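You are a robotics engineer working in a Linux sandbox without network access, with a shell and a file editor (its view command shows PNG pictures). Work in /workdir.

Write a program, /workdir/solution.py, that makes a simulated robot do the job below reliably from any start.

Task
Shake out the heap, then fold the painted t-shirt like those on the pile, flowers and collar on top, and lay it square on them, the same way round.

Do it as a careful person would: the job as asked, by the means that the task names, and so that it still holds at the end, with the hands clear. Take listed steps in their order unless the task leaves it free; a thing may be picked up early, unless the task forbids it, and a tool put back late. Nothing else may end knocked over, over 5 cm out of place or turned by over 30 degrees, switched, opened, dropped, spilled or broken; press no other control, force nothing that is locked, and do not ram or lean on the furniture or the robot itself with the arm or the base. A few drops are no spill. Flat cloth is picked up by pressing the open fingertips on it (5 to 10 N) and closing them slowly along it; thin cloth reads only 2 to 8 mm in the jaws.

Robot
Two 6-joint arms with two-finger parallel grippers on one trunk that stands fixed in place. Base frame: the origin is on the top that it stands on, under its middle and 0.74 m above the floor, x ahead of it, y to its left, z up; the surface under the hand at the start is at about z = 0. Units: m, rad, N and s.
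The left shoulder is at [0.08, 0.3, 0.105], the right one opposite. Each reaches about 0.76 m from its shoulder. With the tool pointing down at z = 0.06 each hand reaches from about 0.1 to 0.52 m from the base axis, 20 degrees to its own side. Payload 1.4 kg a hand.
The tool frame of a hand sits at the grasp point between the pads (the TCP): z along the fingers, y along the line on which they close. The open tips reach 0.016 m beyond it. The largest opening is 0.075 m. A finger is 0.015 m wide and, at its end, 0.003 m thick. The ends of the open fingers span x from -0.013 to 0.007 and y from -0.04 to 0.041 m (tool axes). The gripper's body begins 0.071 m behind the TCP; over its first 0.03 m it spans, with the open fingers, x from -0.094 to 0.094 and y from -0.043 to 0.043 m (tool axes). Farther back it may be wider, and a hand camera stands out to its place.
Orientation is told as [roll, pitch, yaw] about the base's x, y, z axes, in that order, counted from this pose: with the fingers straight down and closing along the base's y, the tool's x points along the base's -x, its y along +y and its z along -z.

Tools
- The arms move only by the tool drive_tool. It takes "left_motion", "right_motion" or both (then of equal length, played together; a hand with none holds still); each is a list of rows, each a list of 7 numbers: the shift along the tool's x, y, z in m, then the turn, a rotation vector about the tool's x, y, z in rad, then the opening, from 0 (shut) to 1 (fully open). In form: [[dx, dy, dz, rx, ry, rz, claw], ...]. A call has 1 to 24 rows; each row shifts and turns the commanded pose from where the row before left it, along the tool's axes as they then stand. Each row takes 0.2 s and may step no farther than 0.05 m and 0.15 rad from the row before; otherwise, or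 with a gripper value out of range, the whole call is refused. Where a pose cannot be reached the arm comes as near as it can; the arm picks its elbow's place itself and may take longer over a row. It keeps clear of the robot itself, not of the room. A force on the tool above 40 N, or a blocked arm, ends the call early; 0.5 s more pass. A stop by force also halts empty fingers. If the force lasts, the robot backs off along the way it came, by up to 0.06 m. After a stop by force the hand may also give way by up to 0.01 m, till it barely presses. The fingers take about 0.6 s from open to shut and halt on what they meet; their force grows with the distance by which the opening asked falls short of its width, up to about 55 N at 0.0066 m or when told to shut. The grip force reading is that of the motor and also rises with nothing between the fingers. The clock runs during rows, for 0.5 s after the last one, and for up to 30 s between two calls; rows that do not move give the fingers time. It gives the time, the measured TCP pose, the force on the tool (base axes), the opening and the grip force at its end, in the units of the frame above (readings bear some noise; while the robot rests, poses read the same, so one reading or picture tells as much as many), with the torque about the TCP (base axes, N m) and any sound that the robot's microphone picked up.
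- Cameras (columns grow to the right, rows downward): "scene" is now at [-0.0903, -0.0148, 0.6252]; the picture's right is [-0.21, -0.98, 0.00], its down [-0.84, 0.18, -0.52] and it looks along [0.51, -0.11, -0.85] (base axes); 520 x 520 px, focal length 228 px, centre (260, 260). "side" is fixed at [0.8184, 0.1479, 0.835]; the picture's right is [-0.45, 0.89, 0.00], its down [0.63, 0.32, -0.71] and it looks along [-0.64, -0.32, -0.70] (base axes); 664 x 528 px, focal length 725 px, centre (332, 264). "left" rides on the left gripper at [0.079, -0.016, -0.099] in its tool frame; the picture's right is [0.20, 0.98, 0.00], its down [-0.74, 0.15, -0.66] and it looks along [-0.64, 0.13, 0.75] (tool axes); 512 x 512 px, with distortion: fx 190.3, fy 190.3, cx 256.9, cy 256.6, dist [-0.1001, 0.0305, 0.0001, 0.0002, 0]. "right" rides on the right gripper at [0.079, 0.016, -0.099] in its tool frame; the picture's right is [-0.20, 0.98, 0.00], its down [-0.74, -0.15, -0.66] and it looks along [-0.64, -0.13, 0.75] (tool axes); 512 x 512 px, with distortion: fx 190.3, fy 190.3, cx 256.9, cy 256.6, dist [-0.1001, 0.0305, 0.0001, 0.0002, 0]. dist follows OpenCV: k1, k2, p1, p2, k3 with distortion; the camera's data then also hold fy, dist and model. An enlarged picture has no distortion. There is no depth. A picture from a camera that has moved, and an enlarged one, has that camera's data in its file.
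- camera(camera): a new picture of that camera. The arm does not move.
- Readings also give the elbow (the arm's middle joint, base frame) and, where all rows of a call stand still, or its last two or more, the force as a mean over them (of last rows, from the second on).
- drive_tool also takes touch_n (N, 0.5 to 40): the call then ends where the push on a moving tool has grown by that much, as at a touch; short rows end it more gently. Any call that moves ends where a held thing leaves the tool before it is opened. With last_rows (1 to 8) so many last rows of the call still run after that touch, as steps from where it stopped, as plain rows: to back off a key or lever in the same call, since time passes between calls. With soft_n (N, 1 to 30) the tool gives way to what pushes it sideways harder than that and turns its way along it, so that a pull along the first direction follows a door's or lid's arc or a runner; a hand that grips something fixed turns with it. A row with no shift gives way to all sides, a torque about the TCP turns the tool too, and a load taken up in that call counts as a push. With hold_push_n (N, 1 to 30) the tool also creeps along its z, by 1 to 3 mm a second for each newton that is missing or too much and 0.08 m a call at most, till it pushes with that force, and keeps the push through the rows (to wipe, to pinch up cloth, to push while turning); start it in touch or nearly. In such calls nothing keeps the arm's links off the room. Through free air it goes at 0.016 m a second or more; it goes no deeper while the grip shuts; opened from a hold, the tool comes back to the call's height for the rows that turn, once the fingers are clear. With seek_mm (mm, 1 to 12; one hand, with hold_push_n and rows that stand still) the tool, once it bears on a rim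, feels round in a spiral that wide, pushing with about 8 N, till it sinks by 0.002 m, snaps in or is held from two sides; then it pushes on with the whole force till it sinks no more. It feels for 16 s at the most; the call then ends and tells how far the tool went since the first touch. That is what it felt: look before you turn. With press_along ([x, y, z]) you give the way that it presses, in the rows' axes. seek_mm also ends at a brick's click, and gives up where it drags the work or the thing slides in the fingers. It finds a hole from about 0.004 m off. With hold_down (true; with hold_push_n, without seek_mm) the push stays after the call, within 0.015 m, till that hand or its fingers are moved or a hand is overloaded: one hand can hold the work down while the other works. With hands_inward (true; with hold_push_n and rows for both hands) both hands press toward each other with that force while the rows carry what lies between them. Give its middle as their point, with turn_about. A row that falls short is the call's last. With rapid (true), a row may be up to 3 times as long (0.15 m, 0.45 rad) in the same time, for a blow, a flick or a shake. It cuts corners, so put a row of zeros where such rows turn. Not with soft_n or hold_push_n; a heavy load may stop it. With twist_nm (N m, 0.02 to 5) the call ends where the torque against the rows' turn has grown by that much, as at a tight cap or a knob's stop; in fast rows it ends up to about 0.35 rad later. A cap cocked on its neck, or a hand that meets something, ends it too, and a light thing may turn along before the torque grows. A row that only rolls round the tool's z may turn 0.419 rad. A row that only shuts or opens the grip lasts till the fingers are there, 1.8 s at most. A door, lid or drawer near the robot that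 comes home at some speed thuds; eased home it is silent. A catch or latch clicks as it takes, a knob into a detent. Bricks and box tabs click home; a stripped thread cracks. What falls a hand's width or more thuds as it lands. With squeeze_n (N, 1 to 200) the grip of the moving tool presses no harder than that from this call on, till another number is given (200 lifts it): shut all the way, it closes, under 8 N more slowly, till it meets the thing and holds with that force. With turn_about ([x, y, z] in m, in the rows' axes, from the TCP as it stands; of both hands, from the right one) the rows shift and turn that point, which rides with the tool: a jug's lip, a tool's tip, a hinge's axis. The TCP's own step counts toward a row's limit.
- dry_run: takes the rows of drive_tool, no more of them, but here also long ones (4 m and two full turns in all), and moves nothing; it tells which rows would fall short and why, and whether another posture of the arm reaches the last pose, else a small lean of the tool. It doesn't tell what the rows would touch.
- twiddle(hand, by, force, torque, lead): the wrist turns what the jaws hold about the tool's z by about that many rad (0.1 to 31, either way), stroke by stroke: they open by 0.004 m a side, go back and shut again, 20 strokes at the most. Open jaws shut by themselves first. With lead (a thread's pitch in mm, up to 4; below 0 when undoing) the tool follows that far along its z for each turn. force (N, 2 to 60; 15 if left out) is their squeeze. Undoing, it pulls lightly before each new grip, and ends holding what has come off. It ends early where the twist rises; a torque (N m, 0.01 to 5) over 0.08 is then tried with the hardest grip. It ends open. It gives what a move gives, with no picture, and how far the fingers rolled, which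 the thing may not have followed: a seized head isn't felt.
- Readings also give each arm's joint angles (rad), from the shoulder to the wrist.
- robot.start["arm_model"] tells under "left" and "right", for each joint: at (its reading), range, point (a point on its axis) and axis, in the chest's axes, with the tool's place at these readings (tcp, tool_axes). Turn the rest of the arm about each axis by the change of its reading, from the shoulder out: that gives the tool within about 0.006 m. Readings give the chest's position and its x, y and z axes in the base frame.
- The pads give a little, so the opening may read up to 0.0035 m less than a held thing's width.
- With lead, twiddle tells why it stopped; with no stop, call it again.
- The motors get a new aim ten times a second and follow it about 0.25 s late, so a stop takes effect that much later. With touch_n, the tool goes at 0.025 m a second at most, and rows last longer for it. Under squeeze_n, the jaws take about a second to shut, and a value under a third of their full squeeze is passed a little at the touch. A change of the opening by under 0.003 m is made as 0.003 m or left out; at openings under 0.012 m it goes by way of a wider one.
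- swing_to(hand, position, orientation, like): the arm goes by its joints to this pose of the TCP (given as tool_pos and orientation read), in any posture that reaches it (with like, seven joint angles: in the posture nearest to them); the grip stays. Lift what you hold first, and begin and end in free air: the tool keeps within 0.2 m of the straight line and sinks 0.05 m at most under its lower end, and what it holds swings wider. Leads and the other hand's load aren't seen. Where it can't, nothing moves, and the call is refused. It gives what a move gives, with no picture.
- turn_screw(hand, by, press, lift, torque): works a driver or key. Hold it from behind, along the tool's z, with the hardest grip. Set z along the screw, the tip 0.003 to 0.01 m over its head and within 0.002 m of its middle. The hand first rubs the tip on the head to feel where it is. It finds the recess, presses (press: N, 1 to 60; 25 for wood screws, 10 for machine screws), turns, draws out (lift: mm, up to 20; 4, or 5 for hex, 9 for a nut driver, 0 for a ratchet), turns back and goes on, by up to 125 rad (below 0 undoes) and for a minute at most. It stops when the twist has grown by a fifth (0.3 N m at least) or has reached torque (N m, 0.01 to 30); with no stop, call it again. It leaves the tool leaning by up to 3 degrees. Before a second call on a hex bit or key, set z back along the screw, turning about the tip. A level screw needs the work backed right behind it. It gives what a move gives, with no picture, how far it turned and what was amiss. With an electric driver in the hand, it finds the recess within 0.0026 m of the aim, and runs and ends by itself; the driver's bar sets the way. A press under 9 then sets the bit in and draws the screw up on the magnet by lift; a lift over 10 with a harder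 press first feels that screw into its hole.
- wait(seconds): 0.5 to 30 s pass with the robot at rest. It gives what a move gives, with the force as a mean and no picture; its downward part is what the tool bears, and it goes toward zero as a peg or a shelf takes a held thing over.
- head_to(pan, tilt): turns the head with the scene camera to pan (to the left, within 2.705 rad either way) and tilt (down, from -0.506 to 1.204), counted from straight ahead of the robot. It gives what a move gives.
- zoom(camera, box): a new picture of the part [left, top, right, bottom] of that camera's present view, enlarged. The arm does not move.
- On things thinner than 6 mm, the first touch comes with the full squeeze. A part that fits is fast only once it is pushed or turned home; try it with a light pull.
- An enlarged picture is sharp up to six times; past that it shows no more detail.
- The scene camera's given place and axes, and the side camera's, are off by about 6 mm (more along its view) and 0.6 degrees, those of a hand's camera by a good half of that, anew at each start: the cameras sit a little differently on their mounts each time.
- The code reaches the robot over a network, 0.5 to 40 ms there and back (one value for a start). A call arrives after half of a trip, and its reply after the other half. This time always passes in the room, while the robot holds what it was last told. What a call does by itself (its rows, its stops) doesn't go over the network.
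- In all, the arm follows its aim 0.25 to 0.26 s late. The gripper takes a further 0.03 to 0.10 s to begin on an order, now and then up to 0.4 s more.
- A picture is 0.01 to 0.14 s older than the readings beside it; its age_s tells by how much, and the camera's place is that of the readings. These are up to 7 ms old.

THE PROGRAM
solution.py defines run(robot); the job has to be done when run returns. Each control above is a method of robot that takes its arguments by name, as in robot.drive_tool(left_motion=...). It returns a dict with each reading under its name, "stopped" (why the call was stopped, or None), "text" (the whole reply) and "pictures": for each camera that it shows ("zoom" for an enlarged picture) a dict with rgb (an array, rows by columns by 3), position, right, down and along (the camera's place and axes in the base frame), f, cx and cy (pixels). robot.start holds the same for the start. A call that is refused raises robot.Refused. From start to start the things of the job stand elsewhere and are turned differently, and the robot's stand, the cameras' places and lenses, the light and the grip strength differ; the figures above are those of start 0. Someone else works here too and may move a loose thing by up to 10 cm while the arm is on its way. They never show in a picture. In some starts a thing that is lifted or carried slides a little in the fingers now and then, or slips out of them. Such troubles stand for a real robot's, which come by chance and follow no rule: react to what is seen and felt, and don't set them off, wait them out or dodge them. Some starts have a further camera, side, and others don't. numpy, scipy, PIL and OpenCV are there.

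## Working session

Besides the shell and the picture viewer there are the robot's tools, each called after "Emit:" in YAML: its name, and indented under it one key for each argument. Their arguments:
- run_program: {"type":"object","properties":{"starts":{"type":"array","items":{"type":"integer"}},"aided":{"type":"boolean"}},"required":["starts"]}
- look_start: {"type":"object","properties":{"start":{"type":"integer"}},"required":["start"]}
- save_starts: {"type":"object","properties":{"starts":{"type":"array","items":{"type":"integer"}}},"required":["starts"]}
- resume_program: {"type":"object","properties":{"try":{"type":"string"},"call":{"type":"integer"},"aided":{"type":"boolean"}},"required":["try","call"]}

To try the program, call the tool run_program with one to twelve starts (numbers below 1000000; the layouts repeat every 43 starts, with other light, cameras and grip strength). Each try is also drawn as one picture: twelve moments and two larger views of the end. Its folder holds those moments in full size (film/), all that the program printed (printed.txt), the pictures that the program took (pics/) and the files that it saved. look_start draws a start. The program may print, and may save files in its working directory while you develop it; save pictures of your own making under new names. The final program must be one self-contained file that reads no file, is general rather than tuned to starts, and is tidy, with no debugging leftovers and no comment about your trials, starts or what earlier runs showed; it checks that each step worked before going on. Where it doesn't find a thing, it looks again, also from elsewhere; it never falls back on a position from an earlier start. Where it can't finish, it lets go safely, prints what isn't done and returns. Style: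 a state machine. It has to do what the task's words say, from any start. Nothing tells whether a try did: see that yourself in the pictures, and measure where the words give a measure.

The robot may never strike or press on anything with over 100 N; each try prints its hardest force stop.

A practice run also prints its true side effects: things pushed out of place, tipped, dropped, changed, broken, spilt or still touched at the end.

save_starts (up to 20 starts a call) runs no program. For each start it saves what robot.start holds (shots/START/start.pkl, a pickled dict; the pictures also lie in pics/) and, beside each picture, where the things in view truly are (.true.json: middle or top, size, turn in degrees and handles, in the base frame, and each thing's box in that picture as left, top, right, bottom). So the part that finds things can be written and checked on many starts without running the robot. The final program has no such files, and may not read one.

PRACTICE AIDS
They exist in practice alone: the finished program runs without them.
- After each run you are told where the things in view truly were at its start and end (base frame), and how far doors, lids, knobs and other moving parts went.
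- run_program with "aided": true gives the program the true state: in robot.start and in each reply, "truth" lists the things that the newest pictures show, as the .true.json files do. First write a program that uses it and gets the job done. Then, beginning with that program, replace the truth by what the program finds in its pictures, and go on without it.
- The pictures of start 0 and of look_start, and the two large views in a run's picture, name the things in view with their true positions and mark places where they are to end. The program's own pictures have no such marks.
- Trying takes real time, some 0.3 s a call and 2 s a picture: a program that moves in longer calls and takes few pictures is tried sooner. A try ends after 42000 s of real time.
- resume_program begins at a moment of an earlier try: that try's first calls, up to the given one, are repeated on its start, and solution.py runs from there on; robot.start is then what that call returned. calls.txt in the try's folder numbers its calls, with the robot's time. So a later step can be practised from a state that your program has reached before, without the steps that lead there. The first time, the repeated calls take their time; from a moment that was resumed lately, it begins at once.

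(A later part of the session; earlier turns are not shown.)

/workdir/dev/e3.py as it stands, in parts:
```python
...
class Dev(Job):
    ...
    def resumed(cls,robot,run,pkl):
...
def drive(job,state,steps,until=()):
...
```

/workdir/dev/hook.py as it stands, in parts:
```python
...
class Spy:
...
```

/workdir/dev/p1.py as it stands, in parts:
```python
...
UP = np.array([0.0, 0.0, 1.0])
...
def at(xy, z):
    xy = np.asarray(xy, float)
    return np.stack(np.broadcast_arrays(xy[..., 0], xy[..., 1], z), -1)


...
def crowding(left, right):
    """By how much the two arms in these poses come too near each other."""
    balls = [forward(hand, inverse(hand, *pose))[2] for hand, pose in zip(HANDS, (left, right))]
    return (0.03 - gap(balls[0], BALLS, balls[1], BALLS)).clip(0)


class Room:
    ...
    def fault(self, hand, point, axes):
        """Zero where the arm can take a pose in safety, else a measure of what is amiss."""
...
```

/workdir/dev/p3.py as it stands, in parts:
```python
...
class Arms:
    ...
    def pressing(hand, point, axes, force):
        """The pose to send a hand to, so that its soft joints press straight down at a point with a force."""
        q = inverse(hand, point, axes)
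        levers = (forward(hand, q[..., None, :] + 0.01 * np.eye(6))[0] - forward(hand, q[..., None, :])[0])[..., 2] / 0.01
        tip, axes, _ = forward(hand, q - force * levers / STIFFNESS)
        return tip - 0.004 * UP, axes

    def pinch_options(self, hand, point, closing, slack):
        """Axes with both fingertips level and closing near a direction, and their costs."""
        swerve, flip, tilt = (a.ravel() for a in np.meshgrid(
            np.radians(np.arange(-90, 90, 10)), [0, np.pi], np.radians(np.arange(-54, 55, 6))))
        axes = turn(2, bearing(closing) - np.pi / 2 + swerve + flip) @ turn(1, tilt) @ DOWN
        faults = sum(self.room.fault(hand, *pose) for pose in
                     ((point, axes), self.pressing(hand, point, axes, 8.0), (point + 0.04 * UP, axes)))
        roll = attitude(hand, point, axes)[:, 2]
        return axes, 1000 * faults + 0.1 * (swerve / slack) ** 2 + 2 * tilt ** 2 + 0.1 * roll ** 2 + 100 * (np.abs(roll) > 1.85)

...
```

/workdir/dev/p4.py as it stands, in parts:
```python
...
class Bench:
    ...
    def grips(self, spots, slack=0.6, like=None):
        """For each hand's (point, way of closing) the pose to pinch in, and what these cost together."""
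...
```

```bash
cd /workdir/dev; cat p4.py
```

```text
# ---------------------------------------------------------- handling cloth

class Sight:
    """The shirt in one view: its cells, the tips of its outline, and whether it shows flowers."""

    def __init__(self, view, mask):
        self.view, self.grid, self.mask = view, view.grid, mask
        self.middle = self.grid.xy[mask].mean(0)
        self.flowers = self.grid.xy[mask & view.yellow]
        self.rim = self.grid.outline(mask)
        disc = np.mgrid[-1:1.01:0.2, -1:1.01:0.2].reshape(2, -1).T
        disc = disc[norm(disc) < 1.01] * 0.04
        covered = self.grid.sample(mask, self.rim[:, None] + disc)
        share = ndimage.uniform_filter1d(covered.mean(1), 5, mode="wrap")
        peaks = np.flatnonzero((share == ndimage.minimum_filter1d(share, 25, mode="wrap")) & (share < 0.43))
        self.corners = []
        for i in peaks[np.argsort(share[peaks])]:
            if all(norm(self.rim[i] - corner[0]) > 0.015 for corner in self.corners):
                self.corners.append((self.rim[i], unit(covered[i] @ disc), share[i]))


class Site:
    """A place and direction on the table at which a move, told in its own frame, is made."""

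    def __init__(self, origin, angle):
        self.origin, self.angle = origin, np.asarray(angle)

    def __call__(self, points):
        points = np.asarray(points, float)
        if self.angle.ndim:
            points = points[..., None, :]
        return at(self.origin + spun(points[..., :2], self.angle), points[..., 2])

    def ways(self, ways):
        return {hand: self(way) for hand, way in ways.items()}


class Bench:
    """The robot at its table: what it sees, and the moves that it makes with cloth."""

    def __init__(self, robot):
        self.eye = Eye(robot)
        self.room, self.grid = self.eye.room, self.eye.GRID
        self.arms = Arms(robot, self.eye)
        self.reach = self.arms.reach
        self.pile = None
        self.holding = set()

    def look(self):
        view = self.eye.view()
        self.pile.follow(view)
        table = self.room.inside(self.grid.xy) > -0.15
        parts = blobs(morph(view.cloth & table & ~self.pile.mask(self.grid), cv2.MORPH_OPEN, 2), 1500)
        if not parts:
            raise Setback("the shirt is not to be seen")
        return Sight(view, parts[0])

    def grips(self, spots, slack=0.6, like=None):
        """For each hand's (point, way of closing) the pose to pinch in, and what these cost together."""
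        options = {hand: (self.arms.aim(hand)[0], self.arms.aim(hand)[1][None], np.zeros(1)) for hand in HANDS}
        for hand, (point, closing) in spots.items():
            axes, costs = self.arms.pinch_options(hand, point, closing, slack)
            costs += 100 * (self.room.inside(point) < 0.02) + 100 * (self.pile.distance(point) < 0.025)
            if like:
                costs += 100 * (axes[..., 1] @ like[hand][1][:, 1] < 0)
            best = np.argsort(costs)[:70]
            options[hand] = point, axes[best], costs[best]
        left, right = options["left"], options["right"]
        costs = left[2][:, None] + right[2] + 800 * crowding((left[0], left[1][:, None]), (right[0], right[1][None]))
        best = dict(zip(HANDS, np.unravel_index(costs.argmin(), costs.shape)))
        return {hand: (options[hand][0], options[hand][1][best[hand]]) for hand in spots}, costs.min()

    def grips_for_two(self, spots, slack=0.6):
        return min((self.grips(dict(zip(HANDS, order)), slack) for order in (spots, spots[::-1])), key=lambda each: each[1])

    def pinch(self, grips, opening=0.04, middle=None, force=7.0):
        """Press the open fingertips on the cloth, close them slowly along it and lift a little.

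        Given the cloth's middle, the finger nearer to that stays put while the other sweeps in all layers of the edge.
        """
        arms = self.arms
        starts = {hand: point if middle is None else point + opening / 2 * axes[:, 1] * np.sign((point[:2] - middle) @ axes[:2, 1])
                  for hand, (point, axes) in grips.items()}
        ends = {hand: point for hand, (point, _) in grips.items()}

        def above(points, height):
            return {hand: (point + lag[hand] + height * UP, grips[hand][1], None) for hand, point in points.items()}

        def pressed(points, share, jaw=None):
            return {hand: (*arms.pressing(hand, point + lag[hand], grips[hand][1], share * force), jaw) for hand, point in points.items()}

        arms.travel(**{hand: (point + 0.055 * UP, grips[hand][1], opening) for hand, point in starts.items()})
        lag = {hand: at(point - arms.pose(hand)[0], 0) for hand, point in starts.items()}
        self.holding |= set(grips)
        arms.move(leg(0.02, **above(starts, 0.006)), leg(rows=3, **pressed(starts, 0.9)))
        try:
            arms.move(leg(rows=7, **pressed(ends, 1.15, 0.0)), leg(rows=2, **pressed(ends, 1.0)))
        except Setback:
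            arms.move(leg(rows=3, **pressed(ends, 1.0, 0.0)))
        arms.move(leg(0.02, **above(ends, 0.025)))
        self.check_hold()

    def check_hold(self):
        if any(self.arms.width(hand) < 0.001 for hand in self.holding):
            raise Setback("a hand holds no cloth")

    def release(self, *hands, rise=0.06, strokes=None):
        """Let go, smooth the pinched edges with a stroke of each hand, and rise."""
        arms = self.arms

        def each(share, height, jaw=None):
            return {hand: (arms.aim(hand)[0] + at(share * strokes[hand] if strokes else np.zeros(2), height), None, jaw) for hand in hands}

        arms.move_best([leg(rows=3, **each(0.4 * reach, 0.003, 0.03)), leg(0.02, **each(reach, 0.003)), leg(0.03, **each(reach, share * rise))]
                       for reach, share in ((1, 1), (1, 0.5), (0.4, 1), (0, 1), (0, 0.5), (0, 0)))
        self.holding -= set(hands)

    def apart(self, length):
        """Strokes that take the hands away from each other."""
        way = unit((self.arms.aim("left")[0] - self.arms.aim("right")[0])[:2])
        return {hand: length * SIDE[hand] * way for hand in HANDS}

    def unfit(self, xy):
        """How bad a place on the table is for cloth to lie."""
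        xy = xy[..., :2]
        feet = np.minimum(np.minimum(norm(xy - BASE["left"]), norm(xy - BASE["right"])), norm(xy)) - 0.06
        walls = self.room.from_walls(xy)
        room = np.array([self.pile.distance(xy) - 0.01, feet, self.room.inside(xy), walls - 0.03, xy[..., 0] - 0.04])
        return (30 * (-room).clip(0) + 2 * (0.04 - room).clip(0, 0.04)).sum(0)

    def sites(self, ways, cloth, angles, later):
        """Sites at which the hands can follow their ways, the cloth finds room and later points are in reach."""
        x, y, angle = (a.ravel() for a in np.meshgrid(np.arange(0.12, 0.56, 0.015), np.arange(-0.33, 0.34, 0.015), angles))
        origin, costs = np.c_[x, y], 0.5 * np.hypot(x - 0.3, y)

        def reaching(site, points):
            return sum(np.min([self.reach.cost(hand, site(each)) for hand in HANDS if key != OTHER[hand]], 0).max(0)
                       for key, each in points.items())

        def crowded(site):
            points = {hand: site(ways[hand]) if hand in ways else self.arms.aim(hand)[0] for hand in HANDS}
            return 50 * crowding(*[(point, self.holding_axes(hand, point)) for hand, point in points.items()]).max(0)

        for term, keep in ((lambda site: reaching(site, {hand: way[[0, -1]] for hand, way in ways.items()}), 12000),
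                           (lambda site: reaching(site, ways) + reaching(site, later) + self.unfit(site(cloth)).sum(0), 500),
                           (crowded, 500)):
            costs = costs + term(Site(origin, angle))
            best = np.argsort(costs)[:keep]
            origin, angle, costs = origin[best], angle[best], costs[best]
        penalties = np.zeros(len(costs))
        for _ in range(10):
            best = (costs + penalties).argmin()
            yield Site(origin[best], angle[best]), costs[best]
            penalties += 0.5 * (norm(origin - origin[best]) + 0.2 * np.abs(angle - angle[best]) < 0.035)

    def site(self, ways, cloth, angles, later, trouble=lambda site: 0):
        """The best of the sites whose ways the arms can really take, and its cost."""
        tried = []
        for site, cost in self.sites(ways, np.array(cloth), np.radians(angles), later):
            extra = 200 * self.arms.plan(self.along(site.ways(ways)), 1)[2] + trouble(site)
            tried.append((site, cost + extra))
            if extra < 0.3:
                break
        return min(tried, key=lambda each: each[1])

    @staticmethod
    def holding_axes(hand, point):
        """Axes for hanging cloth, the fingers pointing the more outward the higher and farther they are."""
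        tilt = np.minimum(2.4 * point[..., 2] + 3 * (norm(point[..., :2] - BASE[hand]) - 0.48).clip(0), 1.3)
        return tool_axes(hand, point, tilt[..., None] * [1, 0, 0])

    def along(self, ways, step=0.06):
        """Legs that take held cloth through each hand's points."""
        return [leg(step, **{hand: (point, self.holding_axes(hand, point), None) for hand, point in zip(ways, points)})
                for points in zip(*ways.values())]

    def hoist(self, ways):
        """Lift held cloth to the first points of the ways, straight or else by going up them backward."""
        heres = {hand: self.arms.aim(hand)[0] for hand in ways}
        last = len(next(iter(ways.values()))) - 1
        routes = []
        for join in dict.fromkeys((last // 2, 1, 0, last)):
            for rise in (0.12, 0.04):
                first = {hand: (at(here + 0.15 * (ways[hand][join] - here), here[2] + rise), None, None) for hand, here in heres.items()}
                routes.append([leg(0.07, **first), *self.along({hand: way[join::-1] for hand, way in ways.items()}, 0.07)])
        self.arms.move_best(routes)
        self.check_hold()

    def shake(self, ways, times=2):
        """Jerk the hanging cloth to and fro at the first points of the ways."""
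        rest = leg(**{hand: (None, None, None) for hand in ways})
        jerks = [{hand: [way[0] + size * unit((way[1] - way[0]) * [1, 1, drop]), way[0]] for hand, way in ways.items()}
                 for size, drop in ((0.1, 0.2), (0.07, 0.5), (0.05, 1.0))]
        self.arms.move_best([*self.along(jerk, 0.14), rest] * times for jerk in jerks)
        self.check_hold()

    def draw(self, ways, step=0.06):
        """Lay hanging cloth down by drawing it along the table."""
        self.arms.move(*self.along({hand: way[1:] for hand, way in ways.items()}, step))
        self.check_hold()

    def stretch(self):
        """Draw the hands apart, low over the table, till the cloth between them is taut; gives its length."""
        def ways(span):
            return {hand: np.array([[0.0, SIDE[hand] * span / 2, z] for z in (0.15, 0.12)]) for hand in HANDS}

        def measured():
            return norm(self.arms.pose("left")[0] - self.arms.pose("right")[0])

        site, _ = self.site(ways(0.5), [(x, y, 0) for x in (-0.08, 0.08) for y in (-0.2, 0, 0.2)], np.arange(-60, 61, 10), {})
        span = float(np.clip(measured() + 0.04, 0.3, 0.5))
        self.hoist(site.ways(ways(span)))
        while span - measured() < 0.018 and span < 0.5:
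            span = min(span + 0.06, 0.5)
            self.draw({hand: way[::-1] for hand, way in site.ways(ways(span)).items()})
        return span - 2 * max(span - measured() - 0.012, 0)

    def fold(self, grips, ends, arch):
        """Carry the pinched points over in an arch to their end poses; gives the way that they went."""
        onward = unit(sum(ends[hand][0] - grips[hand][0] for hand in grips)[:2])

        def route(pitch):
            legs = []
            for angle in np.radians([40, 70, 100, 130, 155, 180]):
                share, goals = (1 - np.cos(angle)) / 2, {}
                for hand, (start, _) in grips.items():
                    end = ends[hand][0]
                    point = start + share * (end - start) + (0.018 + arch * np.sin(angle) * norm(end - start) / 2) * UP
                    angles = (1 - share) * attitude(hand, *grips[hand]) + share * attitude(hand, *ends[hand])
                    leaning = Rotation.from_rotvec(pitch * share * at(across(onward), 0)).as_matrix()
                    goals[hand] = point, leaning @ tool_axes(hand, point, angles), None
                legs.append(leg(0.035, **goals))
            return legs

        self.arms.move_best(route(pitch) for pitch in (0.8, 0.4, 0.0))
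        self.check_hold()
        return onward

    def put_down(self):
        """Lower whatever the hands hold toward the middle of the table and let it go."""
        arms = self.arms
        heres = {hand: arms.aim(hand)[0] for hand in self.holding}
        try:
            if any(here[2] > 0.12 and arms.width(hand) > 0.001 for hand, here in heres.items()):
                spots = {hand: np.array([0.28, 0.12 * SIDE[hand] * (len(heres) - 1), 0.1]) for hand in heres}
                arms.move_best([self.along({hand: [at(here + share * (spots[hand] - here), 0.1), spots[hand]]
                                            for hand, here in heres.items()}) for share in (0.9, 0.5, 0.0)])
        finally:
            if heres:
                self.release(*heres, rise=0.04)
```

```bash
cd /workdir/dev; cat p5.py
```

```text
# ----------------------------------------------------------------- the job

class Job(Bench):
    """The state machine: each state is a method that gives the next one."""
    WIDTH = 0.195
    BELOW = 0.03
    INSET = 0.022

    def __init__(self, robot):
        super().__init__(robot)
        self.folded_once = False
        self.rehangs = 0
        self.failed = []
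        self.tried = []

    def survey(self):
        """Take the arms out of the way, find the errors of arms and camera, and find the pile."""
        cloth = np.zeros(self.grid.shape, bool)
        for _ in range(3):
            cloth |= self.eye.view().cloth & (self.room.inside(self.grid.xy) > 0)
            for hand in HANDS:
                self.arms.find_rest(hand, self.eye, at(self.grid.xy[morph(cloth, cv2.MORPH_DILATE, 12)][::150], 0.02))
            self.arms.park()
        calibrate(self.arms, self.eye)
        self.pile = Pile(self.eye, self.eye.view())
        for hand in HANDS:
            self.arms.find_rest(hand, self.eye, at(self.grid.xy[self.pile.distance(self.grid.xy) < 0.02][::100], 0.05))
        return self.judge

    def recover(self):
        self.put_down()
        return self.judge if self.pile else self.survey

    def judge(self):
        """Look how the shirt lies and choose what to do with it."""
        self.arms.park()
        self.sight = sight = self.look()
        self.lie = lie = Lie(self.grid, sight.mask, sight.corners)
        choices = ((self.fold_sleeve, self.folded_once and lie.misfit < 0.0045 and lie.side_fold() is not None),
                   (self.spread, lie.misfit < 0.0075),
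                   (self.rehang, self.grid.area(sight.mask) > 0.045 and self.rehangs < 4))
        return next((state for state, fits in choices if fits and self.failed.count(state) < 2), self.shake_out)

    def laid(self, folded_once=False):
        self.release(*HANDS)
        self.folded_once, self.failed = folded_once, []
        return self.judge

    # Shaking out: the lowest point of hanging cloth is one of its corners.

    def pinch_corner(self, corners, hand, inset=0.02):
        """Pinch the first of the corners that the hand can take."""
        for point, inward, _ in corners:
            grips, cost = self.grips({hand: (at(point + inset * inward, 0), across(inward))})
            if cost < 4:
                self.tried.append(point)
                return self.pinch(grips)
        raise Setback("no corner of the shirt is in reach")

    def plan_trail(self, hand):
        """A way for one hand to lay the hanging shirt's tail where the other can pinch it; its site and cost."""
        way = np.linspace([0.08, 0.0, 0.53], [-0.37, 0.0, 0.2], 4)
        tail = np.array([[0.0, 0.0, 0.0], [-0.1, 0.07, 0.0], [-0.1, -0.07, 0.0], [-0.2, 0.06, 0.0], [-0.2, -0.06, 0.0], [-0.28, 0.0, 0.0]])
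        site, cost = self.site({hand: way}, tail, np.arange(-50, 51, 10) - 90 * SIDE[hand], {OTHER[hand]: tail[:3]})
        return {hand: site(way)}, site, cost

    def shake_out(self):
        """Hang the shirt from one hand, shake it, lay its tail on the table and pinch that with the other."""
        sight = self.sight
        self.folded_once, self.rehangs = False, 0

        def rank(corner):
            return 2 * corner[2] - norm(corner[0] - sight.middle) + sum(norm(corner[0] - old) < 0.03 for old in self.tried[-4:])

        plans = {hand: self.plan_trail(hand) for hand in HANDS}
        corners = [(self.eye.at_height(point, 0.015), inward, share) for point, inward, share in sorted(sight.corners, key=rank)]
        hand = min(HANDS, key=lambda hand: plans[hand][2] + self.room.hemmed_in[hand])
        ways, site, _ = plans[hand]
        self.pinch_corner(corners + [(sight.middle, heading(0.0), 1.0)], hand, 0.025)
        self.hoist(ways)
        self.shake(ways, 3)
        self.draw(ways, 0.07)
        corners = [corner for corner in self.look().corners if norm(corner[0] - site.origin) < 0.3]
        self.pinch_corner(sorted(corners, key=lambda corner: 0.1 * corner[2] - corner[0] @ heading(site.angle))[:2], OTHER[hand])
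        return self.lay_across

    def rehang(self):
        """Take the corner that hung lowest, which is a true one, and a sharp one next to it."""
        self.folded_once, self.rehangs = False, self.rehangs + 1
        corners = self.sight.corners[:7]
        pairs = [(one, other) for one in corners for other in corners if one is not other]
        if not pairs:
            return self.shake_out
        ends = max(pairs, key=lambda pair: norm(pair[0][0] - pair[1][0]))
        aside = across(unit(ends[1][0] - ends[0][0]))

        def rank(pair):
            (apex, _, sharp), (point, _, also_sharp) = pair
            return sharp + also_sharp + 2 * abs(norm(apex - point) - 0.34) - 2 * abs((apex - ends[0][0]) @ aside)

        for pair in sorted(pairs, key=rank)[:8]:
            grips, cost = self.grips_for_two([(at(point + 0.018 * inward, 0), across(inward)) for point, inward, _ in pair])
            if cost < 5 and norm(pair[0][0] - pair[1][0]) > 0.18:
                self.pinch(grips)
                return self.lay_across
        return self.shake_out

    def lay_across(self):
        """Hang the shirt taut between both hands, shake it and lay it down."""
        span = self.stretch()
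        height = np.interp(span, [0.35, 0.47], [0.47, 0.35])
        ways = {hand: np.linspace([height - 0.02, SIDE[hand] * span / 2, height], [0.0, SIDE[hand] * span / 2, 0.05], 4) for hand in HANDS}
        edge = ((0.02, 0.08), (0.02, span / 2), (0.14, 0.19), (height - 0.08, 0.16), (height - 0.08, 0.05))
        cloth = np.array([(x, side * y, 0) for side in (1, -1) for x, y in edge])
        later = {hand: np.array([[0.0, SIDE[hand] * span / 2, 0], [height - 0.12, SIDE[hand] * 0.12, 0]]) for hand in HANDS}
        ways = self.site(ways, cloth, np.arange(-80, 81, 8), later)[0].ways(ways)
        self.hoist(ways)
        self.shake(ways)
        self.draw(ways)
        return self.laid()

    # Spreading and folding

    def spot(self, name, side):
        """Where and how to pinch a point of the pattern, or None if it does not lie free."""
        lie, sight = self.lie, self.sight
        own = np.array(lie.SPOTS[name]) * [side, 1]
        if not lie.lies_free(own):
            return None
        point, inner = lie.placed(lie.fit, np.array([own, own + 0.01 * np.array(lie.INWARD[name]) * [side, 1]]))
        if name == "shoulder":
            inward = unit(inner - point)
            return at(sight.rim[norm(sight.rim - point).argmin()] + 0.016 * inward, 0), across(inward)
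        tip, inward, _ = min(sight.corners, key=lambda corner: norm(corner[0] - point))
        return (at(tip + 0.02 * inward, 0), across(inward)) if norm(tip - point) < 0.05 else None

    def spread(self):
        """Hang the shirt by one side and lay it down; if it comes to lie on its face, fold that side over too."""
        lie, options = self.lie, []
        for side in (1, -1):
            spots = self.spot("hem", side), self.spot("shoulder", side)
            if any(spot is None for spot in spots):
                continue
            inward = np.diff(lie.placed(lie.fit, np.array([[0.16 * side, -0.27], [0.15 * side, -0.27]])), axis=0)[0]
            for hem_hand in HANDS:
                grips, cost = self.grips({hem_hand: spots[0], OTHER[hem_hand]: spots[1]})
                flips = across(inward) @ (grips["left"][0] - grips["right"][0])[:2] < 0
                if cost < 6:
                    options.append((0.3 * cost - 1.5 * flips + (hem_hand == "left"), hem_hand, grips, flips))
        if not options:
            return self.rehang
        _, hem_hand, grips, flips = min(options, key=lambda option: option[0])
        ways, overs = self.plan_spread(hem_hand)
        self.folded_once = False
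        self.pinch(grips)
        self.hoist(ways)
        self.shake(ways)
        chest = np.mgrid[-0.08:0.08:0.008, -0.08:0.08:0.008].reshape(2, -1).T
        hem, top = ways[hem_hand][0], ways[OTHER[hem_hand]][0]
        on_its_face = self.eye.sees_flowers(top + (chest[:, :1] + 0.11) * unit(hem - top) + (chest[:, 1:] - 0.15) * UP)
        self.draw(ways)
        if flips and on_its_face:
            self.draw(overs, 0.035)
        return self.laid(flips and on_its_face)

    def plan_spread(self, hem_hand):
        """The hands' ways down and then back over the fold, at a site that also suits the later folds."""
        top = -SIDE[hem_hand]
        path = np.array([(0.29, 0.45), (0.15, 0.315), (0.01, 0.175), (-0.125, 0.035), (-0.085, 0.05), (-0.045, 0.02)])
        ways = {hem_hand: at(np.c_[path[:, 0], np.full(6, -0.2 * top)], path[:, 1]),
                OTHER[hem_hand]: at(np.c_[path[:, 0] + 0.005, np.full(6, 0.172 * top)], path[:, 1])}
        cloth = np.array([(-0.12, 0.2), (-0.12, 0), (-0.12, -0.215), (0.03, -0.215), (0.16, -0.215), (0.16, -0.14), (0.16, -0.07),
                          (0.16, 0.0), (0.22, 0.03), (0.27, 0.115), (0.15, 0.18), (0.03, 0.215)]) * [1, top]
        later = {hem_hand: np.array([[0.146, -0.2 * top, 0]]), OTHER[hem_hand]: np.array([[0.23, 0.11 * top, 0]])}

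        def trouble(site):
            costs = [self.grips_for_two([(site([x, y, 0]), heading(site.angle + np.pi / 2)) for x in (-0.062, 0.062)], 0.4)[1]
                     for y in (-0.2 * top, 0.17 * top)]
            return 0.3 * sum(max(cost - 2.5, 0) for cost in costs)

        ways = self.site(ways, at(cloth, 0), np.arange(-60, 91, 5), later, trouble)[0].ways(ways)
        return {hand: way[:4] for hand, way in ways.items()}, {hand: way[3:] for hand, way in ways.items()}

    def fold_sleeve(self):
        """Fold the sleeve that still lies out onto the back."""
        lie = self.lie
        side = -lie.side_fold()
        self.collar, self.open_side = spun(np.array([0.0, 1.0]), lie.fit[2]), side
        shirt = Site(lie.fit[:2], lie.fit[2])
        outward = spun(unit([side, -0.3]), shirt.angle)
        point = self.edge(shirt([0.235 * side, -0.125, 0]), outward, 0.01, 0.003)
        grips, cost = min((self.grips({hand: (point, outward)}) for hand in HANDS), key=lambda each: each[1])
        ends, more = self.grips({hand: (shirt([0.075 * side, -0.125, 0]), outward) for hand in grips}, like=grips)
        if max(cost, more) > 8:
            return self.spread
        self.folded_once = False
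        self.pinch(grips)
        self.release(*grips, strokes=dict.fromkeys(grips, 0.03 * self.fold(grips, ends, 0.8)))
        return self.fold_side

    def edge(self, point, outward, inset, height):
        """The point so far inside the shirt's edge, which lies at a height, in line with a point near that edge."""
        rim = self.eye.at_height(self.sight.rim, height)
        offsets = rim - point[:2]
        return at(rim[(np.abs(offsets @ across(outward)) + 0.2 * np.abs(offsets @ outward)).argmin()] - inset * outward, 0)

    def box(self, height):
        """Look at the folded shirt; gives its frame, whose y points to the collar, and its half width and half length."""
        self.arms.park()
        self.sight = self.look()
        rim = self.eye.at_height(self.sight.rim, height)
        degrees = cv2.minAreaRect(rim.astype(np.float32))[2]
        angle = max(np.radians(degrees + np.arange(4) * 90), key=lambda angle: across(heading(angle)) @ self.collar)
        low, high = np.percentile(spun(rim, -angle), [4, 96], axis=0)
        self.collar = across(heading(angle))
        return Site(spun((low + high) / 2, angle), angle), (high - low) / 2

    def fold_side(self):
        """Fold the second side over."""
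        shirt, (width, length) = self.box(0.006)
        side = self.open_side
        outward = side * heading(shirt.angle)
        hem = self.edge(shirt([side * width, 0.022 - length, 0]), outward, 0.009, 0.003)
        shoulder = self.edge(shirt([side * width, length - 0.075, 0]), outward, 0.018, 0.012)
        grips, cost = self.grips_for_two([(hem, outward), (shoulder, outward)], 0.4)
        line = shirt.origin @ outward - width + self.WIDTH
        ends = {}
        for hand, (point, _) in grips.items():
            apart = 0.012 * np.sign((point[:2] - shirt.origin) @ self.collar) * self.collar
            ends[hand] = point + at(2 * (line - point[:2] @ outward) * outward + apart, 0), outward
        ends, more = self.grips(ends, 0.4, grips)
        if max(cost, more) > 10:
            raise Setback("the side is out of reach")
        self.pinch(grips)
        self.release(*grips, strokes=dict.fromkeys(grips, 0.03 * self.fold(grips, ends, 0.8)))
        return self.fold_half

    def end_spots(self, shirt, width, y, inset, height):
        """Where and how to pinch an end of the folded shirt next to its corners: on its frame's x and -x side."""
        outward = np.sign(y) * self.collar
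        return [(self.edge(shirt([side * (width - self.INSET), y, 0]), outward, inset, height), outward) for side in (1, -1)]

    def fold_half(self):
        """Fold the hem up to the shoulders."""
        strip, (width, length) = self.box(0.008)
        grips, cost = self.grips_for_two(self.end_spots(strip, width, -length, 0.02, 0.005), 0.4)
        shoulders = [point for point, _ in self.end_spots(strip, width + 0.005, length, 0.022, 0.006)]
        ends = {hand: (min(shoulders, key=lambda each: norm(each - point)) + 0.012 * UP, self.collar) for hand, (point, _) in grips.items()}
        ends, more = self.grips(ends, 0.4, grips)
        if max(cost, more) > 10:
            raise Setback("the hem is out of reach")
        self.pinch(grips, 0.04, strip.origin)
        self.fold(grips, ends, 0.7)
        self.release(*HANDS, strokes=dict.fromkeys(HANDS, 0.03 * self.collar))
        return self.stack

    def pile_ways(self):
        """Each hand's way over the pile from its fold to its collar, as far as it reaches, and the side that it takes."""
        pile, half, top = Site(self.pile.middle, self.pile.angle), self.pile.size[1] / 2, self.pile.HEIGHT
        hanging = 2 * half - self.BELOW
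        way = np.array([(0.03 - half, hanging + 0.035), (-0.005 - half, hanging + 0.005), (0.05 - half, 0.78 * hanging),
                        (0.11 - half, 0.5 * hanging), (half - self.BELOW, 0.03)])
        options = []
        for sides in ({"left": 1, "right": -1}, {"left": -1, "right": 1}):
            ways, short = {}, 0.0
            for hand, side in sides.items():
                points = pile(np.c_[np.full(len(way), side * (self.WIDTH / 2 - self.INSET + 0.003)), way + [0, top]])
                outward = points[:, :2] - BASE[hand]
                over = (norm(outward) - SHOULDER[0] - np.sqrt(0.757 ** 2 - (points[:, 2] - SHOULDER[1]) ** 2)).clip(0)
                ways[hand], short = points - at(outward * (over / norm(outward))[:, None], 0), short + norm(outward).max() ** 4
            options.append((short, ways, sides))
        return min(options, key=lambda option: option[0])[1:]

    def plan_carry(self, grips, packet, lay):
        """Legs that lift the folded shirt by its shoulders, turn it in the air and lay it down, and their cost."""
        def pair(points):
            span = points["left"] - points["right"]
            return np.r_[(points["left"] + points["right"]) / 2, wrap(bearing(span) - np.pi / 2), norm(span) / 2]

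        start = pair({hand: point for hand, (point, _) in grips.items()})
        end = pair({hand: way[0] for hand, way in lay.items()})
        back = -across(heading(packet.angle))
        rising = [start + [*(aside * back), up, 0, 0] for aside, up in ((0, 0.025), (0.04, 0.11), (0.1, 0.19), (0.12, end[2] - 0.02))]
        pairs = np.vstack([rising, np.linspace(rising[-1], end, 5 + int(abs(end[3] - start[3]) / 0.7))[1:-1]])
        ways = {hand: np.vstack([pairs[:, :3] + at(SIDE[hand] * pairs[:, 4:] * across(heading(pairs[:, 3])), 0), lay[hand]]) for hand in HANDS}
        turns = turn(2, np.r_[pairs[:, 3], np.full(len(lay["left"]), end[3])] - start[3])
        pitches = np.r_[np.zeros(len(pairs)), np.linspace(0, -0.8, len(lay["left"]))]
        turns = turn(2, self.pile.angle) @ turn(0, pitches) @ turn(2, -self.pile.angle) @ turns
        return self.arms.attitudes(ways, {hand: turns @ axes for hand, (_, axes) in grips.items()}, self.pile.clearance)

    def stack(self):
        """Take the folded shirt by its shoulders, let it hang, and lay it on the pile."""
        packet, (width, length) = self.box(0.014)
        lay, sides = self.pile_ways()
        spots = dict(zip((-1, 1), self.end_spots(packet, width, length, 0.028, 0.008)))
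        grips, cost = self.grips({hand: spots[side] for hand, side in sides.items()}, 0.4)
        legs, more = self.plan_carry(grips, packet, lay)
        print('CARRY', cost, more, self.arms.plan([leg(**{h: (p + 0.025 * UP, R, None) for h, (p, R) in grips.items()}), *legs], 1)[2], [[attitude(h, *l[3][h][:2]).round(1).tolist() for l in legs] for h in HANDS])
        self.pinch(grips, 0.05, packet.origin)
        self.arms.move(*legs[1:-4])
        self.check_hold()
        self.hanging()
        self.arms.move(*legs[-4:])
        self.release(*HANDS, strokes=dict.fromkeys(HANDS, 0.04 * across(heading(self.pile.angle))))
        return self.inspect

    def hanging(self):
        pass

    def inspect(self):
        self.arms.park()
        return None
```

```bash
cd /workdir/dev; for f in e3.py e5.py r.py hook.py mk.sh fr.py fake.py z.py mont.py lg.sh fk.sh; do echo "#### $f"; cat $f; done
```

```text
#### e3.py
def _mark(im,g,lie):
    P=lambda c:np.round(g.cell(c)[...,::-1]).astype(np.int32)
    for p in P(lie.placed(lie.fit,lie.RIM)): cv2.circle(im,tuple(p.tolist()),1,(255,255,0),-1)
def _plain(o,skip): return {k:v for k,v in vars(o).items() if k not in skip}
class Dev(Job):
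    def __init__(s,robot):
        s.robot=robot;super().__init__(robot);s.state='start'
    @classmethod
    def resumed(cls,robot,run,pkl):
        c=pickle.load(open(f'/workdir/runs/{run}/cal.pkl','rb'));d=pickle.load(open(f'/workdir/runs/{run}/{pkl}.pkl','rb'));pickle.dump(c,open('cal.pkl','wb'))
        def init(e,robot):
            e.robot=robot;e.error,e.table_blue,e.whole=c['err'],c['tb'],c['whole'];r=c['room'];e.room=Room(r['normals'],r['offsets'],r['walled'])
        Eye.__init__=init
        if 'arms' in d: robot.start=dict(d['arms']['reply'])
        s=cls(robot);robot.n=d['n'];s.arms.error=c['aerr'];s.pile=Pile.__new__(Pile);vars(s.pile).update(d['pile']);s.pile.eye=s.eye
        if 'arms' in d: vars(s.arms).update(d['arms']);vars(s).update(d['job'])
        else:
            for h in HANDS: s.arms.rests[h]=s.arms.pose(h);s.arms.jaw[h]=0.04
        return s
    def look(s):
        g=super().look();t=s.robot.shirt()
        im=g.view.rgb.copy();P=lambda c:tuple(s.grid.cell(c)[::-1].astype(int).tolist())
        for c,d,_ in g.corners: cv2.circle(im,P(c),7,(255,0,255),1)
        cv2.drawContours(im,cv2.findContours(s.pile.mask(s.grid).astype('u1'),0,1)[0],-1,(0,255,0),1)
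        txt=''
        if s.state=='judge' and s.grid.area(g.mask)>0.05:
            lie=Lie(s.grid,g.mask,g.corners);_mark(im,s.grid,lie);txt=f'{lie.misfit*1000:.1f}'
        if t:
            for i,c in enumerate(t['own_corners']+[t['neck']]): cv2.circle(im,P(c),3,[(255,0,0),(255,0,0),(0,255,0),(0,255,0),(255,255,255)][i],-1)
            print('TRUTH',t['own_corners'],t['neck'],t['lies_open'],t['top_z'])
        print('LOOK',s.state,txt,'area',round(s.grid.area(g.mask),3),'pile',s.pile.middle,round(np.degrees(s.pile.angle)))
        im=im[70:440,110:530].copy();cv2.putText(im,f's{START} {txt}',(290,16),0,0.55,(200,0,0),2)
        s.save(im,g.view.picture)
        return g
    def save(s,im,pic):
        keep(s.state,im,dict(pic=pic,truth=s.robot.truth,pile=_plain(s.pile,['eye']),n=s.robot.n,
            arms=dict(_plain(s.arms,['robot','room','reach']),reply={k:v for k,v in s.arms.reply.items() if k!='pictures'}),job={k:v for k,v in vars(s).items() if k in('collar','open_side','folded_once','rehangs','holding')}))
    def survey(s):
        out=super().survey();eye,arms=s.eye,s.arms
        pickle.dump(dict(err=eye.error,aerr=arms.error,tb=eye.table_blue,room=vars(eye.room),whole=eye.whole,pile=_plain(s.pile,['eye'])),open('cal.pkl','wb'))
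        return out
    def site(s,*a):
        t=time.process_time();o=super().site(*a);print('SITE',list(a[0]),o[0].origin,np.degrees(o[0].angle).round(),round(o[1],2),'cpu',round(time.process_time()-t,2));return o
    def snap(s,name='hang'):
        keep(name,s.robot.camera(camera='scene')['pictures']['scene']['rgb'][:400,60:460])
    def shake(s,ways,*a):
        super().shake(ways,*a)
        if len(ways)==2 and SNAP: s.snap()
    def stretch(s):
        o=super().stretch();print('SPAN',round(o,3));return o
    def box(s,*a):
        o=super().box(*a);print('BOX',o[0].origin,np.degrees(o[0].angle).round(),2*o[1]);return o
    def hanging(s):
        p=np.mean([s.arms.pose(h)[0] for h in s.holding],0)
        keep('carry',s.eye.close_up([p+[x,y,z] for x in(-.15,.15) for y in(-.15,.15) for z in(0.03,-0.3)])['rgb'])
    def inspect(s):
        s.arms.park();pic=s.eye.view(s.pile.middle,0.22).picture;t=s.robot.shirt()
        if t:
            o=lambda c:np.r_[(np.array(c[:2])-s.pile.middle)@s.pile.axes,c[2]].round(3)
            print('FINAL',t,'\n  own',[o(c) for c in t['own_corners']+[t['neck']]])
        s.save(pic['rgb'],pic)
        return super().inspect()
    def pinch(s,grips,*a,**k):
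        print('PINCH',{h:(p[:2],attitude(h,p,R).round(2)) for h,(p,R) in grips.items()});super().pinch(grips,*a,**k)
        if s.state in CAMS: s.cams()
    def cams(s):
        keep('cams',np.hstack([s.robot.camera(camera=h)['pictures'][h]['rgb'][100:400,160:360] for h in HANDS]))
    def release(s,*h,**k):
        if s.state in CAMS: s.cams()
        super().release(*h,**k)
_plan,_best=Arms.plan,Arms.move_best
_faults=[]
def _logged(s,legs,*a):
    out=_plan(s,legs,*a);_faults.append((round(float(out[2]),3),{h:w[-1][0].round(2) for h,w in out[0].items()}))
    return out
def _moved(s,routes,**k):
    _faults.clear()
    try: _best(s,routes,**k)
    finally:
        if _faults[-1][0]>0.004: print('  faults',[f for f,_ in _faults],_faults[0][1])
Arms.plan,Arms.move_best=_logged,_moved
SNAP=True;CAMS=()
def drive(job,state,steps,until=()):
    import traceback
    for _ in range(steps):
        if state is None or state.__name__ in until: break
        job.state=state.__name__;print('STATE',job.state,'call',job.robot.n,'t',job.robot.clock,'wall',round(time.time()-job.robot.t0))
        try: state=state()
        except Setback as e:
            print('SETBACK',e);job.failed.append(state);state=job.recover if job.failed.count(job.recover)<3 else None
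        except Exception:
            print(traceback.format_exc());break
        if time.time()-job.robot.t0>WALL and job.state=='judge': break
WALL=6000
RUN=int((re.findall(r'(\d+)_start',os.getcwd()) or [0])[-1])
#### e5.py
def run(robot):
    job=Dev(Spy(robot))
    drive(job,job.survey,30)
#### r.py
CAMS=('fold_half','stack')
def run(robot):
    job=Dev.resumed(Spy(robot),'021_start21','k002_fold_half')
    drive(job,job.fold_half,3)
#### hook.py


# ================================================================ development hooks
import builtins, os, re, time, pickle
np.set_printoptions(precision=3, suppress=True, linewidth=220)
_log = open('log.txt', 'w', buffering=1)
def print(*a, **k): builtins.print(*a, file=_log, **k)
START = int(re.findall(r'start(\d+)', os.getcwd())[-1])
class Spy:
    def __init__(s, robot):
        s._r = robot; s.start = robot.start; s.Refused = robot.Refused; s.n = 0; s.clock = 0; s.truth = robot.start.get('truth'); s.t0 = time.time()
    def __getattr__(s, name):
        def call(**k):
            t = time.time(); out = getattr(s._r, name)(**k); s.n += 1
            if out.get('truth'): s.truth = out['truth']
            if 'clock' in out:
                extra = [l for l in out['text'].split('\n') if not l.startswith(('left_', 'right_', 'chest', 'clock', 'head', 'stops so')) and 'joints allow' not in l]
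                hs = [h for h in HANDS if h + '_motion' in k]
                print(f'  [{s.n} {name} wall {time.time()-t:.0f} dt {out["clock"]-s.clock:.1f} t {out["clock"]}]', *[f'{h[0].upper()} {out[h+"_tool_pos"]} F{out[h+"_wrist_force"]} w {out[h+"_grip_width"]}' for h in hs], *(['!!', extra] if extra else []))
                s.clock = out['clock']
            return out
        return call
    def shirt(s):
        return next((t for t in s.truth or [] if t['name'].startswith('painted t')), None)
_count = [0]
def keep(name, im, obj=None):
    _count[0] += 1
    f = f'k{_count[0]:03d}_{name}'
    print('KEEP', f, obj['n'] if obj else '')
    cv2.imwrite(f + '.jpg', im[..., ::-1], [cv2.IMWRITE_JPEG_QUALITY, 92])
    if obj: pickle.dump(obj, open(f + '.pkl', 'wb'))
#### mk.sh
#!/bin/bash
cd /workdir/dev; cat p[0-9].py hook.py "$@" > ../solution.py; python3 -m py_compile ../solution.py && echo built
#### fr.py
"""Run the built resume program on the kinematic stand-in, with the picture of the pkl named."""
import sys,os,pickle
from fake import Fake
st=int(sys.argv[1].split('start')[1].split('/')[0]);d=f'/tmp/{sys.argv[2] if len(sys.argv)>2 else "000"}_start{st}';os.makedirs(d,exist_ok=True);os.chdir(d)
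for f in os.listdir(d): os.remove(f)
sys.path.insert(0,'/workdir');import solution
k=pickle.load(open(f'/workdir/runs/{sys.argv[1]}.pkl','rb'))
r=Fake(st);r.o=dict(k['arms']['reply']);r.o['truth']=k['truth'];r.start=dict(r.o)
c=pickle.load(open(f'/workdir/runs/{sys.argv[1].split("/")[0]}/cal.pkl','rb'))
r.zoom=lambda **_:dict(pictures={'zoom':k['pic']},text='');r.pic=c['whole']
solution.run(r);solution._log.flush();print(open('log.txt').read())
#### fake.py
"""A kinematic stand-in robot for catching plain programming errors before a real try."""
import pickle,sys,os,numpy as np,cv2
from scipy.spatial.transform import Rotation as Rot
class Fake:
    class Refused(Exception): pass
    def __init__(s,start,pic=None):
        s.start=pickle.load(open(f'/workdir/shots/{start}/start.pkl','rb'));s.start['truth']=__import__('json').load(open(f'/workdir/shots/{start}/pics/000_scene.true.json'))['things'];s.o=dict(s.start);s.pic=pic or s.start['pictures']['scene'];s.t=0;g=sorted(__import__('glob').glob(f'/workdir/runs/*_start{start}/k002_heap.pkl'));s.pic=pickle.load(open(g[0],'rb'))['pic'] if g else s.pic;s.cmd={}
    def head_to(s,**k): return dict(s.o)
    def wait(s,**k): return dict(s.o)
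    def camera(s,**k): return dict(pictures={k['camera']:s.pic},text='')
    def zoom(s,camera,box):
        k=520/(box[2]-box[0]);p=dict(s.pic)
        p['rgb']=cv2.warpAffine(p['rgb'],np.array([[k,0,-box[0]*k],[0,k,-box[1]*k]]),(520,520));p['f']*=k;p['cx']=(p['cx']-box[0])*k;p['cy']=(p['cy']-box[1])*k
        return dict(pictures={'zoom':p},text='')
    def drive_tool(s,**k):
        D=np.diag([-1.,1,-1]);m=3 if k.get('rapid') else 1
        for h in('left','right'):
            if h+'_motion' not in k: continue
            p=np.array(s.cmd.get(h,s.o[h+'_tool_pos']));R=Rot.from_euler('xyz',s.o[h+'_orientation']).as_matrix()@D
            assert 1<=len(k[h+'_motion'])<=24
            for r in k[h+'_motion']:
                assert np.linalg.norm(r[:3])<=0.05*m and np.linalg.norm(r[3:6])<=0.15*m,r
                p=p+R@r[:3];R=R@Rot.from_rotvec(r[3:6]).as_matrix()
            
            s.cmd[h]=p.copy();p[2]=max(p[2],0.016);s.o[h+'_tool_pos']=p.round(4).tolist();s.o[h+'_orientation']=Rot.from_matrix(R@D).as_euler('xyz').tolist();s.o[h+'_grip_width']=round(max(0.003,r[6]*0.075),4)
            n=len(k[h+'_motion'])
        s.t+=0.5+0.2*n;s.o['clock']=round(s.t,1)
        return dict(s.o)
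if __name__=='__main__':
    st=int(sys.argv[1]);d=f'/tmp/fake_start{st}';os.makedirs(d,exist_ok=True);os.chdir(d)
    for f in os.listdir(d): os.remove(f)
    sys.path.insert(0,'/workdir');import solution
    solution.run(Fake(st))
#### z.py
"""usage: z.py cols size files  (pkl -> close-up of the shirt, jpg as it is)"""
import sys,pickle,cv2,numpy as np
from mont import mont
ims=[]
for f in sys.argv[3:]:
    if not f.endswith('.pkl'): ims.append(f);continue
    d=pickle.load(open(f,'rb'));im=d['pic']['rgb'][...,::-1]
    b=cv2.morphologyEx((im[...,0].astype(int)-im[...,2]>45).astype('u1'),cv2.MORPH_OPEN,np.ones((3,3)))
    n,l,st,c=cv2.connectedComponentsWithStats(b);x,y,w,h,_=st[1+st[1:,4].argmax()];r=max(w,h)//2+12;cx,cy=x+w//2,y+h//2
    im=im[max(cy-r,0):cy+r,max(cx-r,0):cx+r]
    im=np.ascontiguousarray(np.clip(im*1.35,0,255).astype('u1'));cv2.putText(im,f.split('/')[-2].replace('start','s')+' '+f.split('/')[-1][1:4],(3,12),0,r/500+0.1,(0,0,255),1)
    ims.append(im)
mont(ims,'m.png',int(sys.argv[1]),int(sys.argv[2]))
#### mont.py
import sys,cv2,numpy as np,os
def mont(files,out,cols=3,size=520):
    ims=[]
    for f in files:
        im=cv2.imread(f) if isinstance(f,str) else f
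        k=size/max(im.shape[:2]);im=cv2.resize(im,None,fx=k,fy=k,interpolation=cv2.INTER_AREA if k<1 else cv2.INTER_CUBIC)
        c=np.zeros((size,size,3),'u1');c[:im.shape[0],:im.shape[1]]=im[:size,:size]
        if isinstance(f,str): cv2.putText(c,os.path.basename(f)[:-4],(4,16),0,0.55,(0,0,255),2)
        ims.append(c)
    while len(ims)%cols: ims.append(ims[0]*0)
    cv2.imwrite(out,np.vstack([np.hstack(ims[i:i+cols]) for i in range(0,len(ims),cols)]))
if __name__=='__main__':
    mont(sys.argv[3:],'/workdir/dev/m.png',int(sys.argv[1]),int(sys.argv[2]))
#### lg.sh
#!/bin/bash
# usage: lg.sh folder...
for f in "$@"; do echo "=== $f"; grep -v '^  \[.*[0-9]$\|KEEP' $f/log.txt | cut -c1-${W:-200}; done
#### fk.sh
#!/bin/bash
# usage: fk.sh lines starts...
n=$1; shift
for s in "$@"; do t=$(date +%s); python3 /workdir/dev/fake.py $s 2>&1 | tail -4; echo "== $s $(( $(date +%s)-t ))s"; grep -v '^  \[\|KEEP\|TRUTH\|^LOOK' /tmp/fake_start$s/log.txt | cut -c1-150|head -$n; done
```

```bash
cd /workdir/dev; R=../runs/023_start21; python3 z.py 2 560 $R/k001_fold_half.pkl $R/k004_stack.pkl $R/k002_cams.jpg $R/k003_cams.jpg
```

```text
(no output)
```

View /workdir/dev/m.png

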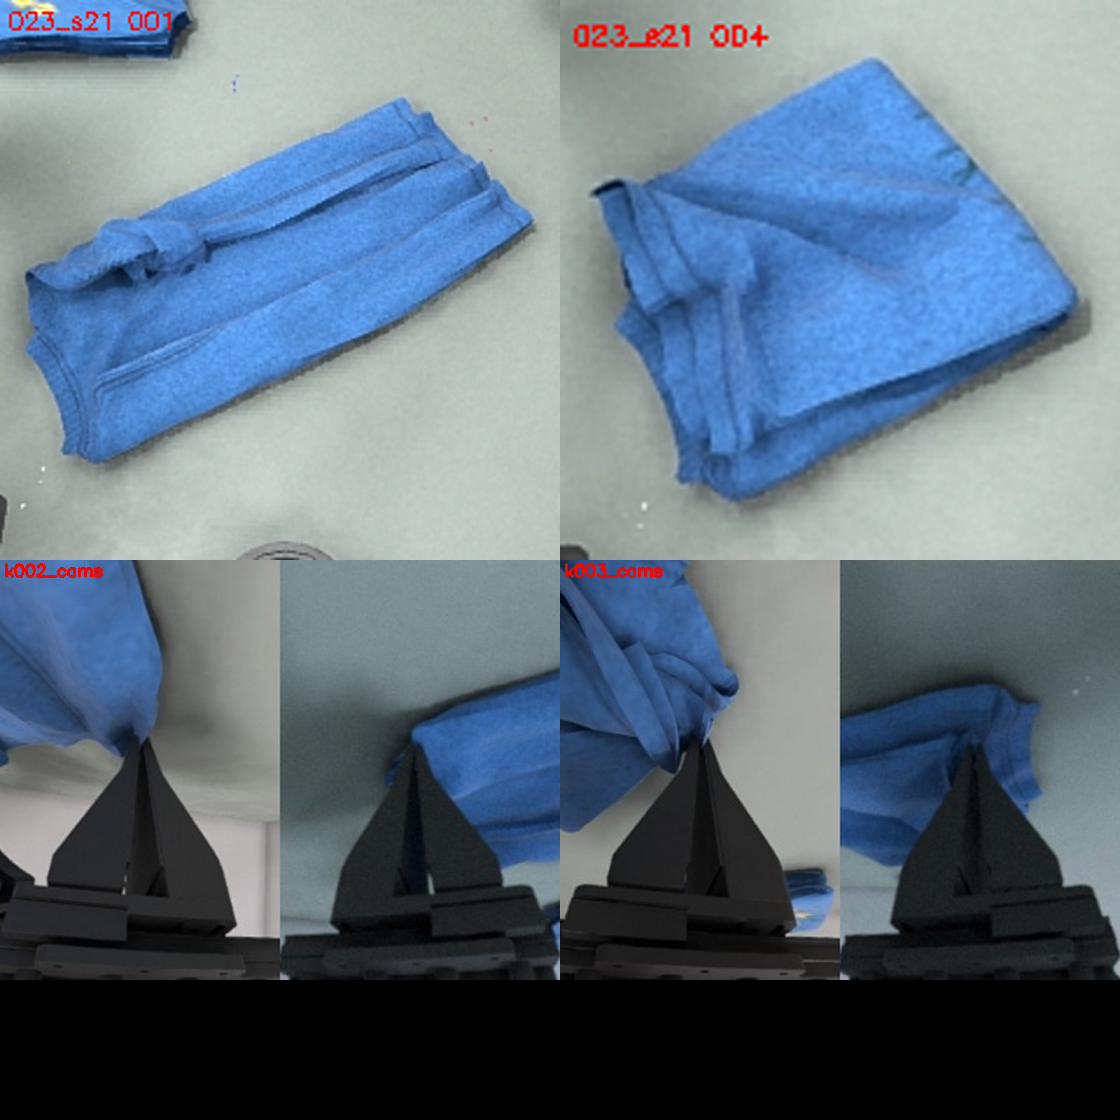

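```bash
cd /workdir/dev; python3 - <<'E'
import re
s=open('p3.py').read()
s=s.replace('''    def pinch_options(self, hand, point, closing, slack):
        """Axes with both fingertips level and closing near a direction, and their costs."""''','''    def pinch_options(self, hand, point, closing, slack, sweep):
        """Axes with both fingertips level and closing near a direction, and their costs."""''')
s=s.replace('''        faults = sum(self.room.fault(hand, *pose) for pose in
                     ((point, axes), self.pressing(hand, point, axes, 8.0), (point + 0.04 * UP, axes)))
''','''        start = point + sweep * at(closing, 0)
        faults = sum(self.room.fault(hand, *pose) for pose in
                     ((start, axes), self.pressing(hand, point, axes, 8.0), (start + 0.05 * UP, axes)))
''')
open('p3.py','w').write(s)
s=open('p4.py').read()
s=s.replace("def grips(self, spots, slack=0.6, like=None):","def grips(self, spots, slack=0.6, like=None, sweep=0.0):")
s=s.replace("self.arms.pinch_options(hand, point, closing, slack)","self.arms.pinch_options(hand, point, closing, slack, sweep)")
s=s.replace('''        left, right = options["left"], options["right"]
        costs = left[2][:, None] + right[2] + 800 * crowding((left[0], left[1][:, None]), (right[0], right[1][None]))
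''','''        left, right = options["left"], options["right"]
        shifts = {0.0: np.zeros(3), sweep: sweep * at(next(iter(spots.values()))[1], 0) + 0.05 * UP}.values()
        costs = left[2][:, None] + right[2] + 800 * np.max(
            [crowding((left[0] + shift, left[1][:, None]), (right[0] + shift, right[1][None])) for shift in (np.zeros(3), *shifts)], 0)
''')
open('p4.py','w').write(s)
s=open('p5.py').read()
s=s.replace("grips, cost = self.grips({hand: spots[side] for hand, side in sides.items()}, 0.4)","grips, cost = self.grips({hand: spots[side] for hand, side in sides.items()}, 0.4, sweep=0.025)")
open('p5.py','w').write(s)
E
cat > r.py <<'E'
CAMS=('fold_half','stack')
def run(robot):
    job=Dev.resumed(Spy(robot),'023_start21','k004_stack')
    drive(job,job.stack,2)
E
./mk.sh e3.py r.py; python3 fr.py 023_start21/k004_stack | cut -c1-400
```

```text
built
STATE stack call 166 t 0 wall 2
TRUTH [[0.24, 0.192, 0.03], [0.17, 0.172, 0.005], [0.199, 0.099, 0.005], [0.273, 0.117, 0.005]] [0.177, 0.183, 0.002] 0.26 0.054
LOOK stack  area 0.041 pile [0.623 0.218] 184
KEEP k001_stack 167
BOX [0.244 0.11 ] 32.0 [0.201 0.207]
CARRY 0.5045302562670889 13.393204158293658 0.0 [[[0.0, -0.0, -1.8], [0.0, -0.0, -1.8], [0.3, 0.3, -1.8], [0.5, 0.3, -1.8], [0.6, 0.3, -1.8], [0.8, 0.6, -1.8], [0.9, 0.6, -1.8], [1.2, 0.6, -1.8], [1.2, 0.6, -1.8], [1.0, 0.6, -1.8], [0.9, 0.3, -1.4], [0.8, -0.0, -1.4]], [[0.1, 0.1, 0.7], [0.1, 0.1, 0.6], [0.3, -0.0, 0.5], [0.5, -0.0, 0.4], [0.6, -0.3, 0.4], [0.9, -0.3, 0.9], [1.2, -0.3, 1.3], [1.6,
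PINCH {'left': (array([0.28 , 0.199]), array([ 0.01, -0.1 , -1.51])), 'right': (array([0.14, 0.13]), array([0.08, 0.06, 0.65]))}
  faults [0.08, 0.081, 0.071, 0.014, 0.029, 0.037] {'left': array([0.26, 0.21, 0.06]), 'right': array([0.12, 0.15, 0.06])}
SETBACK the arms have no clear way
STATE recover call 167 t 0 wall 3
```

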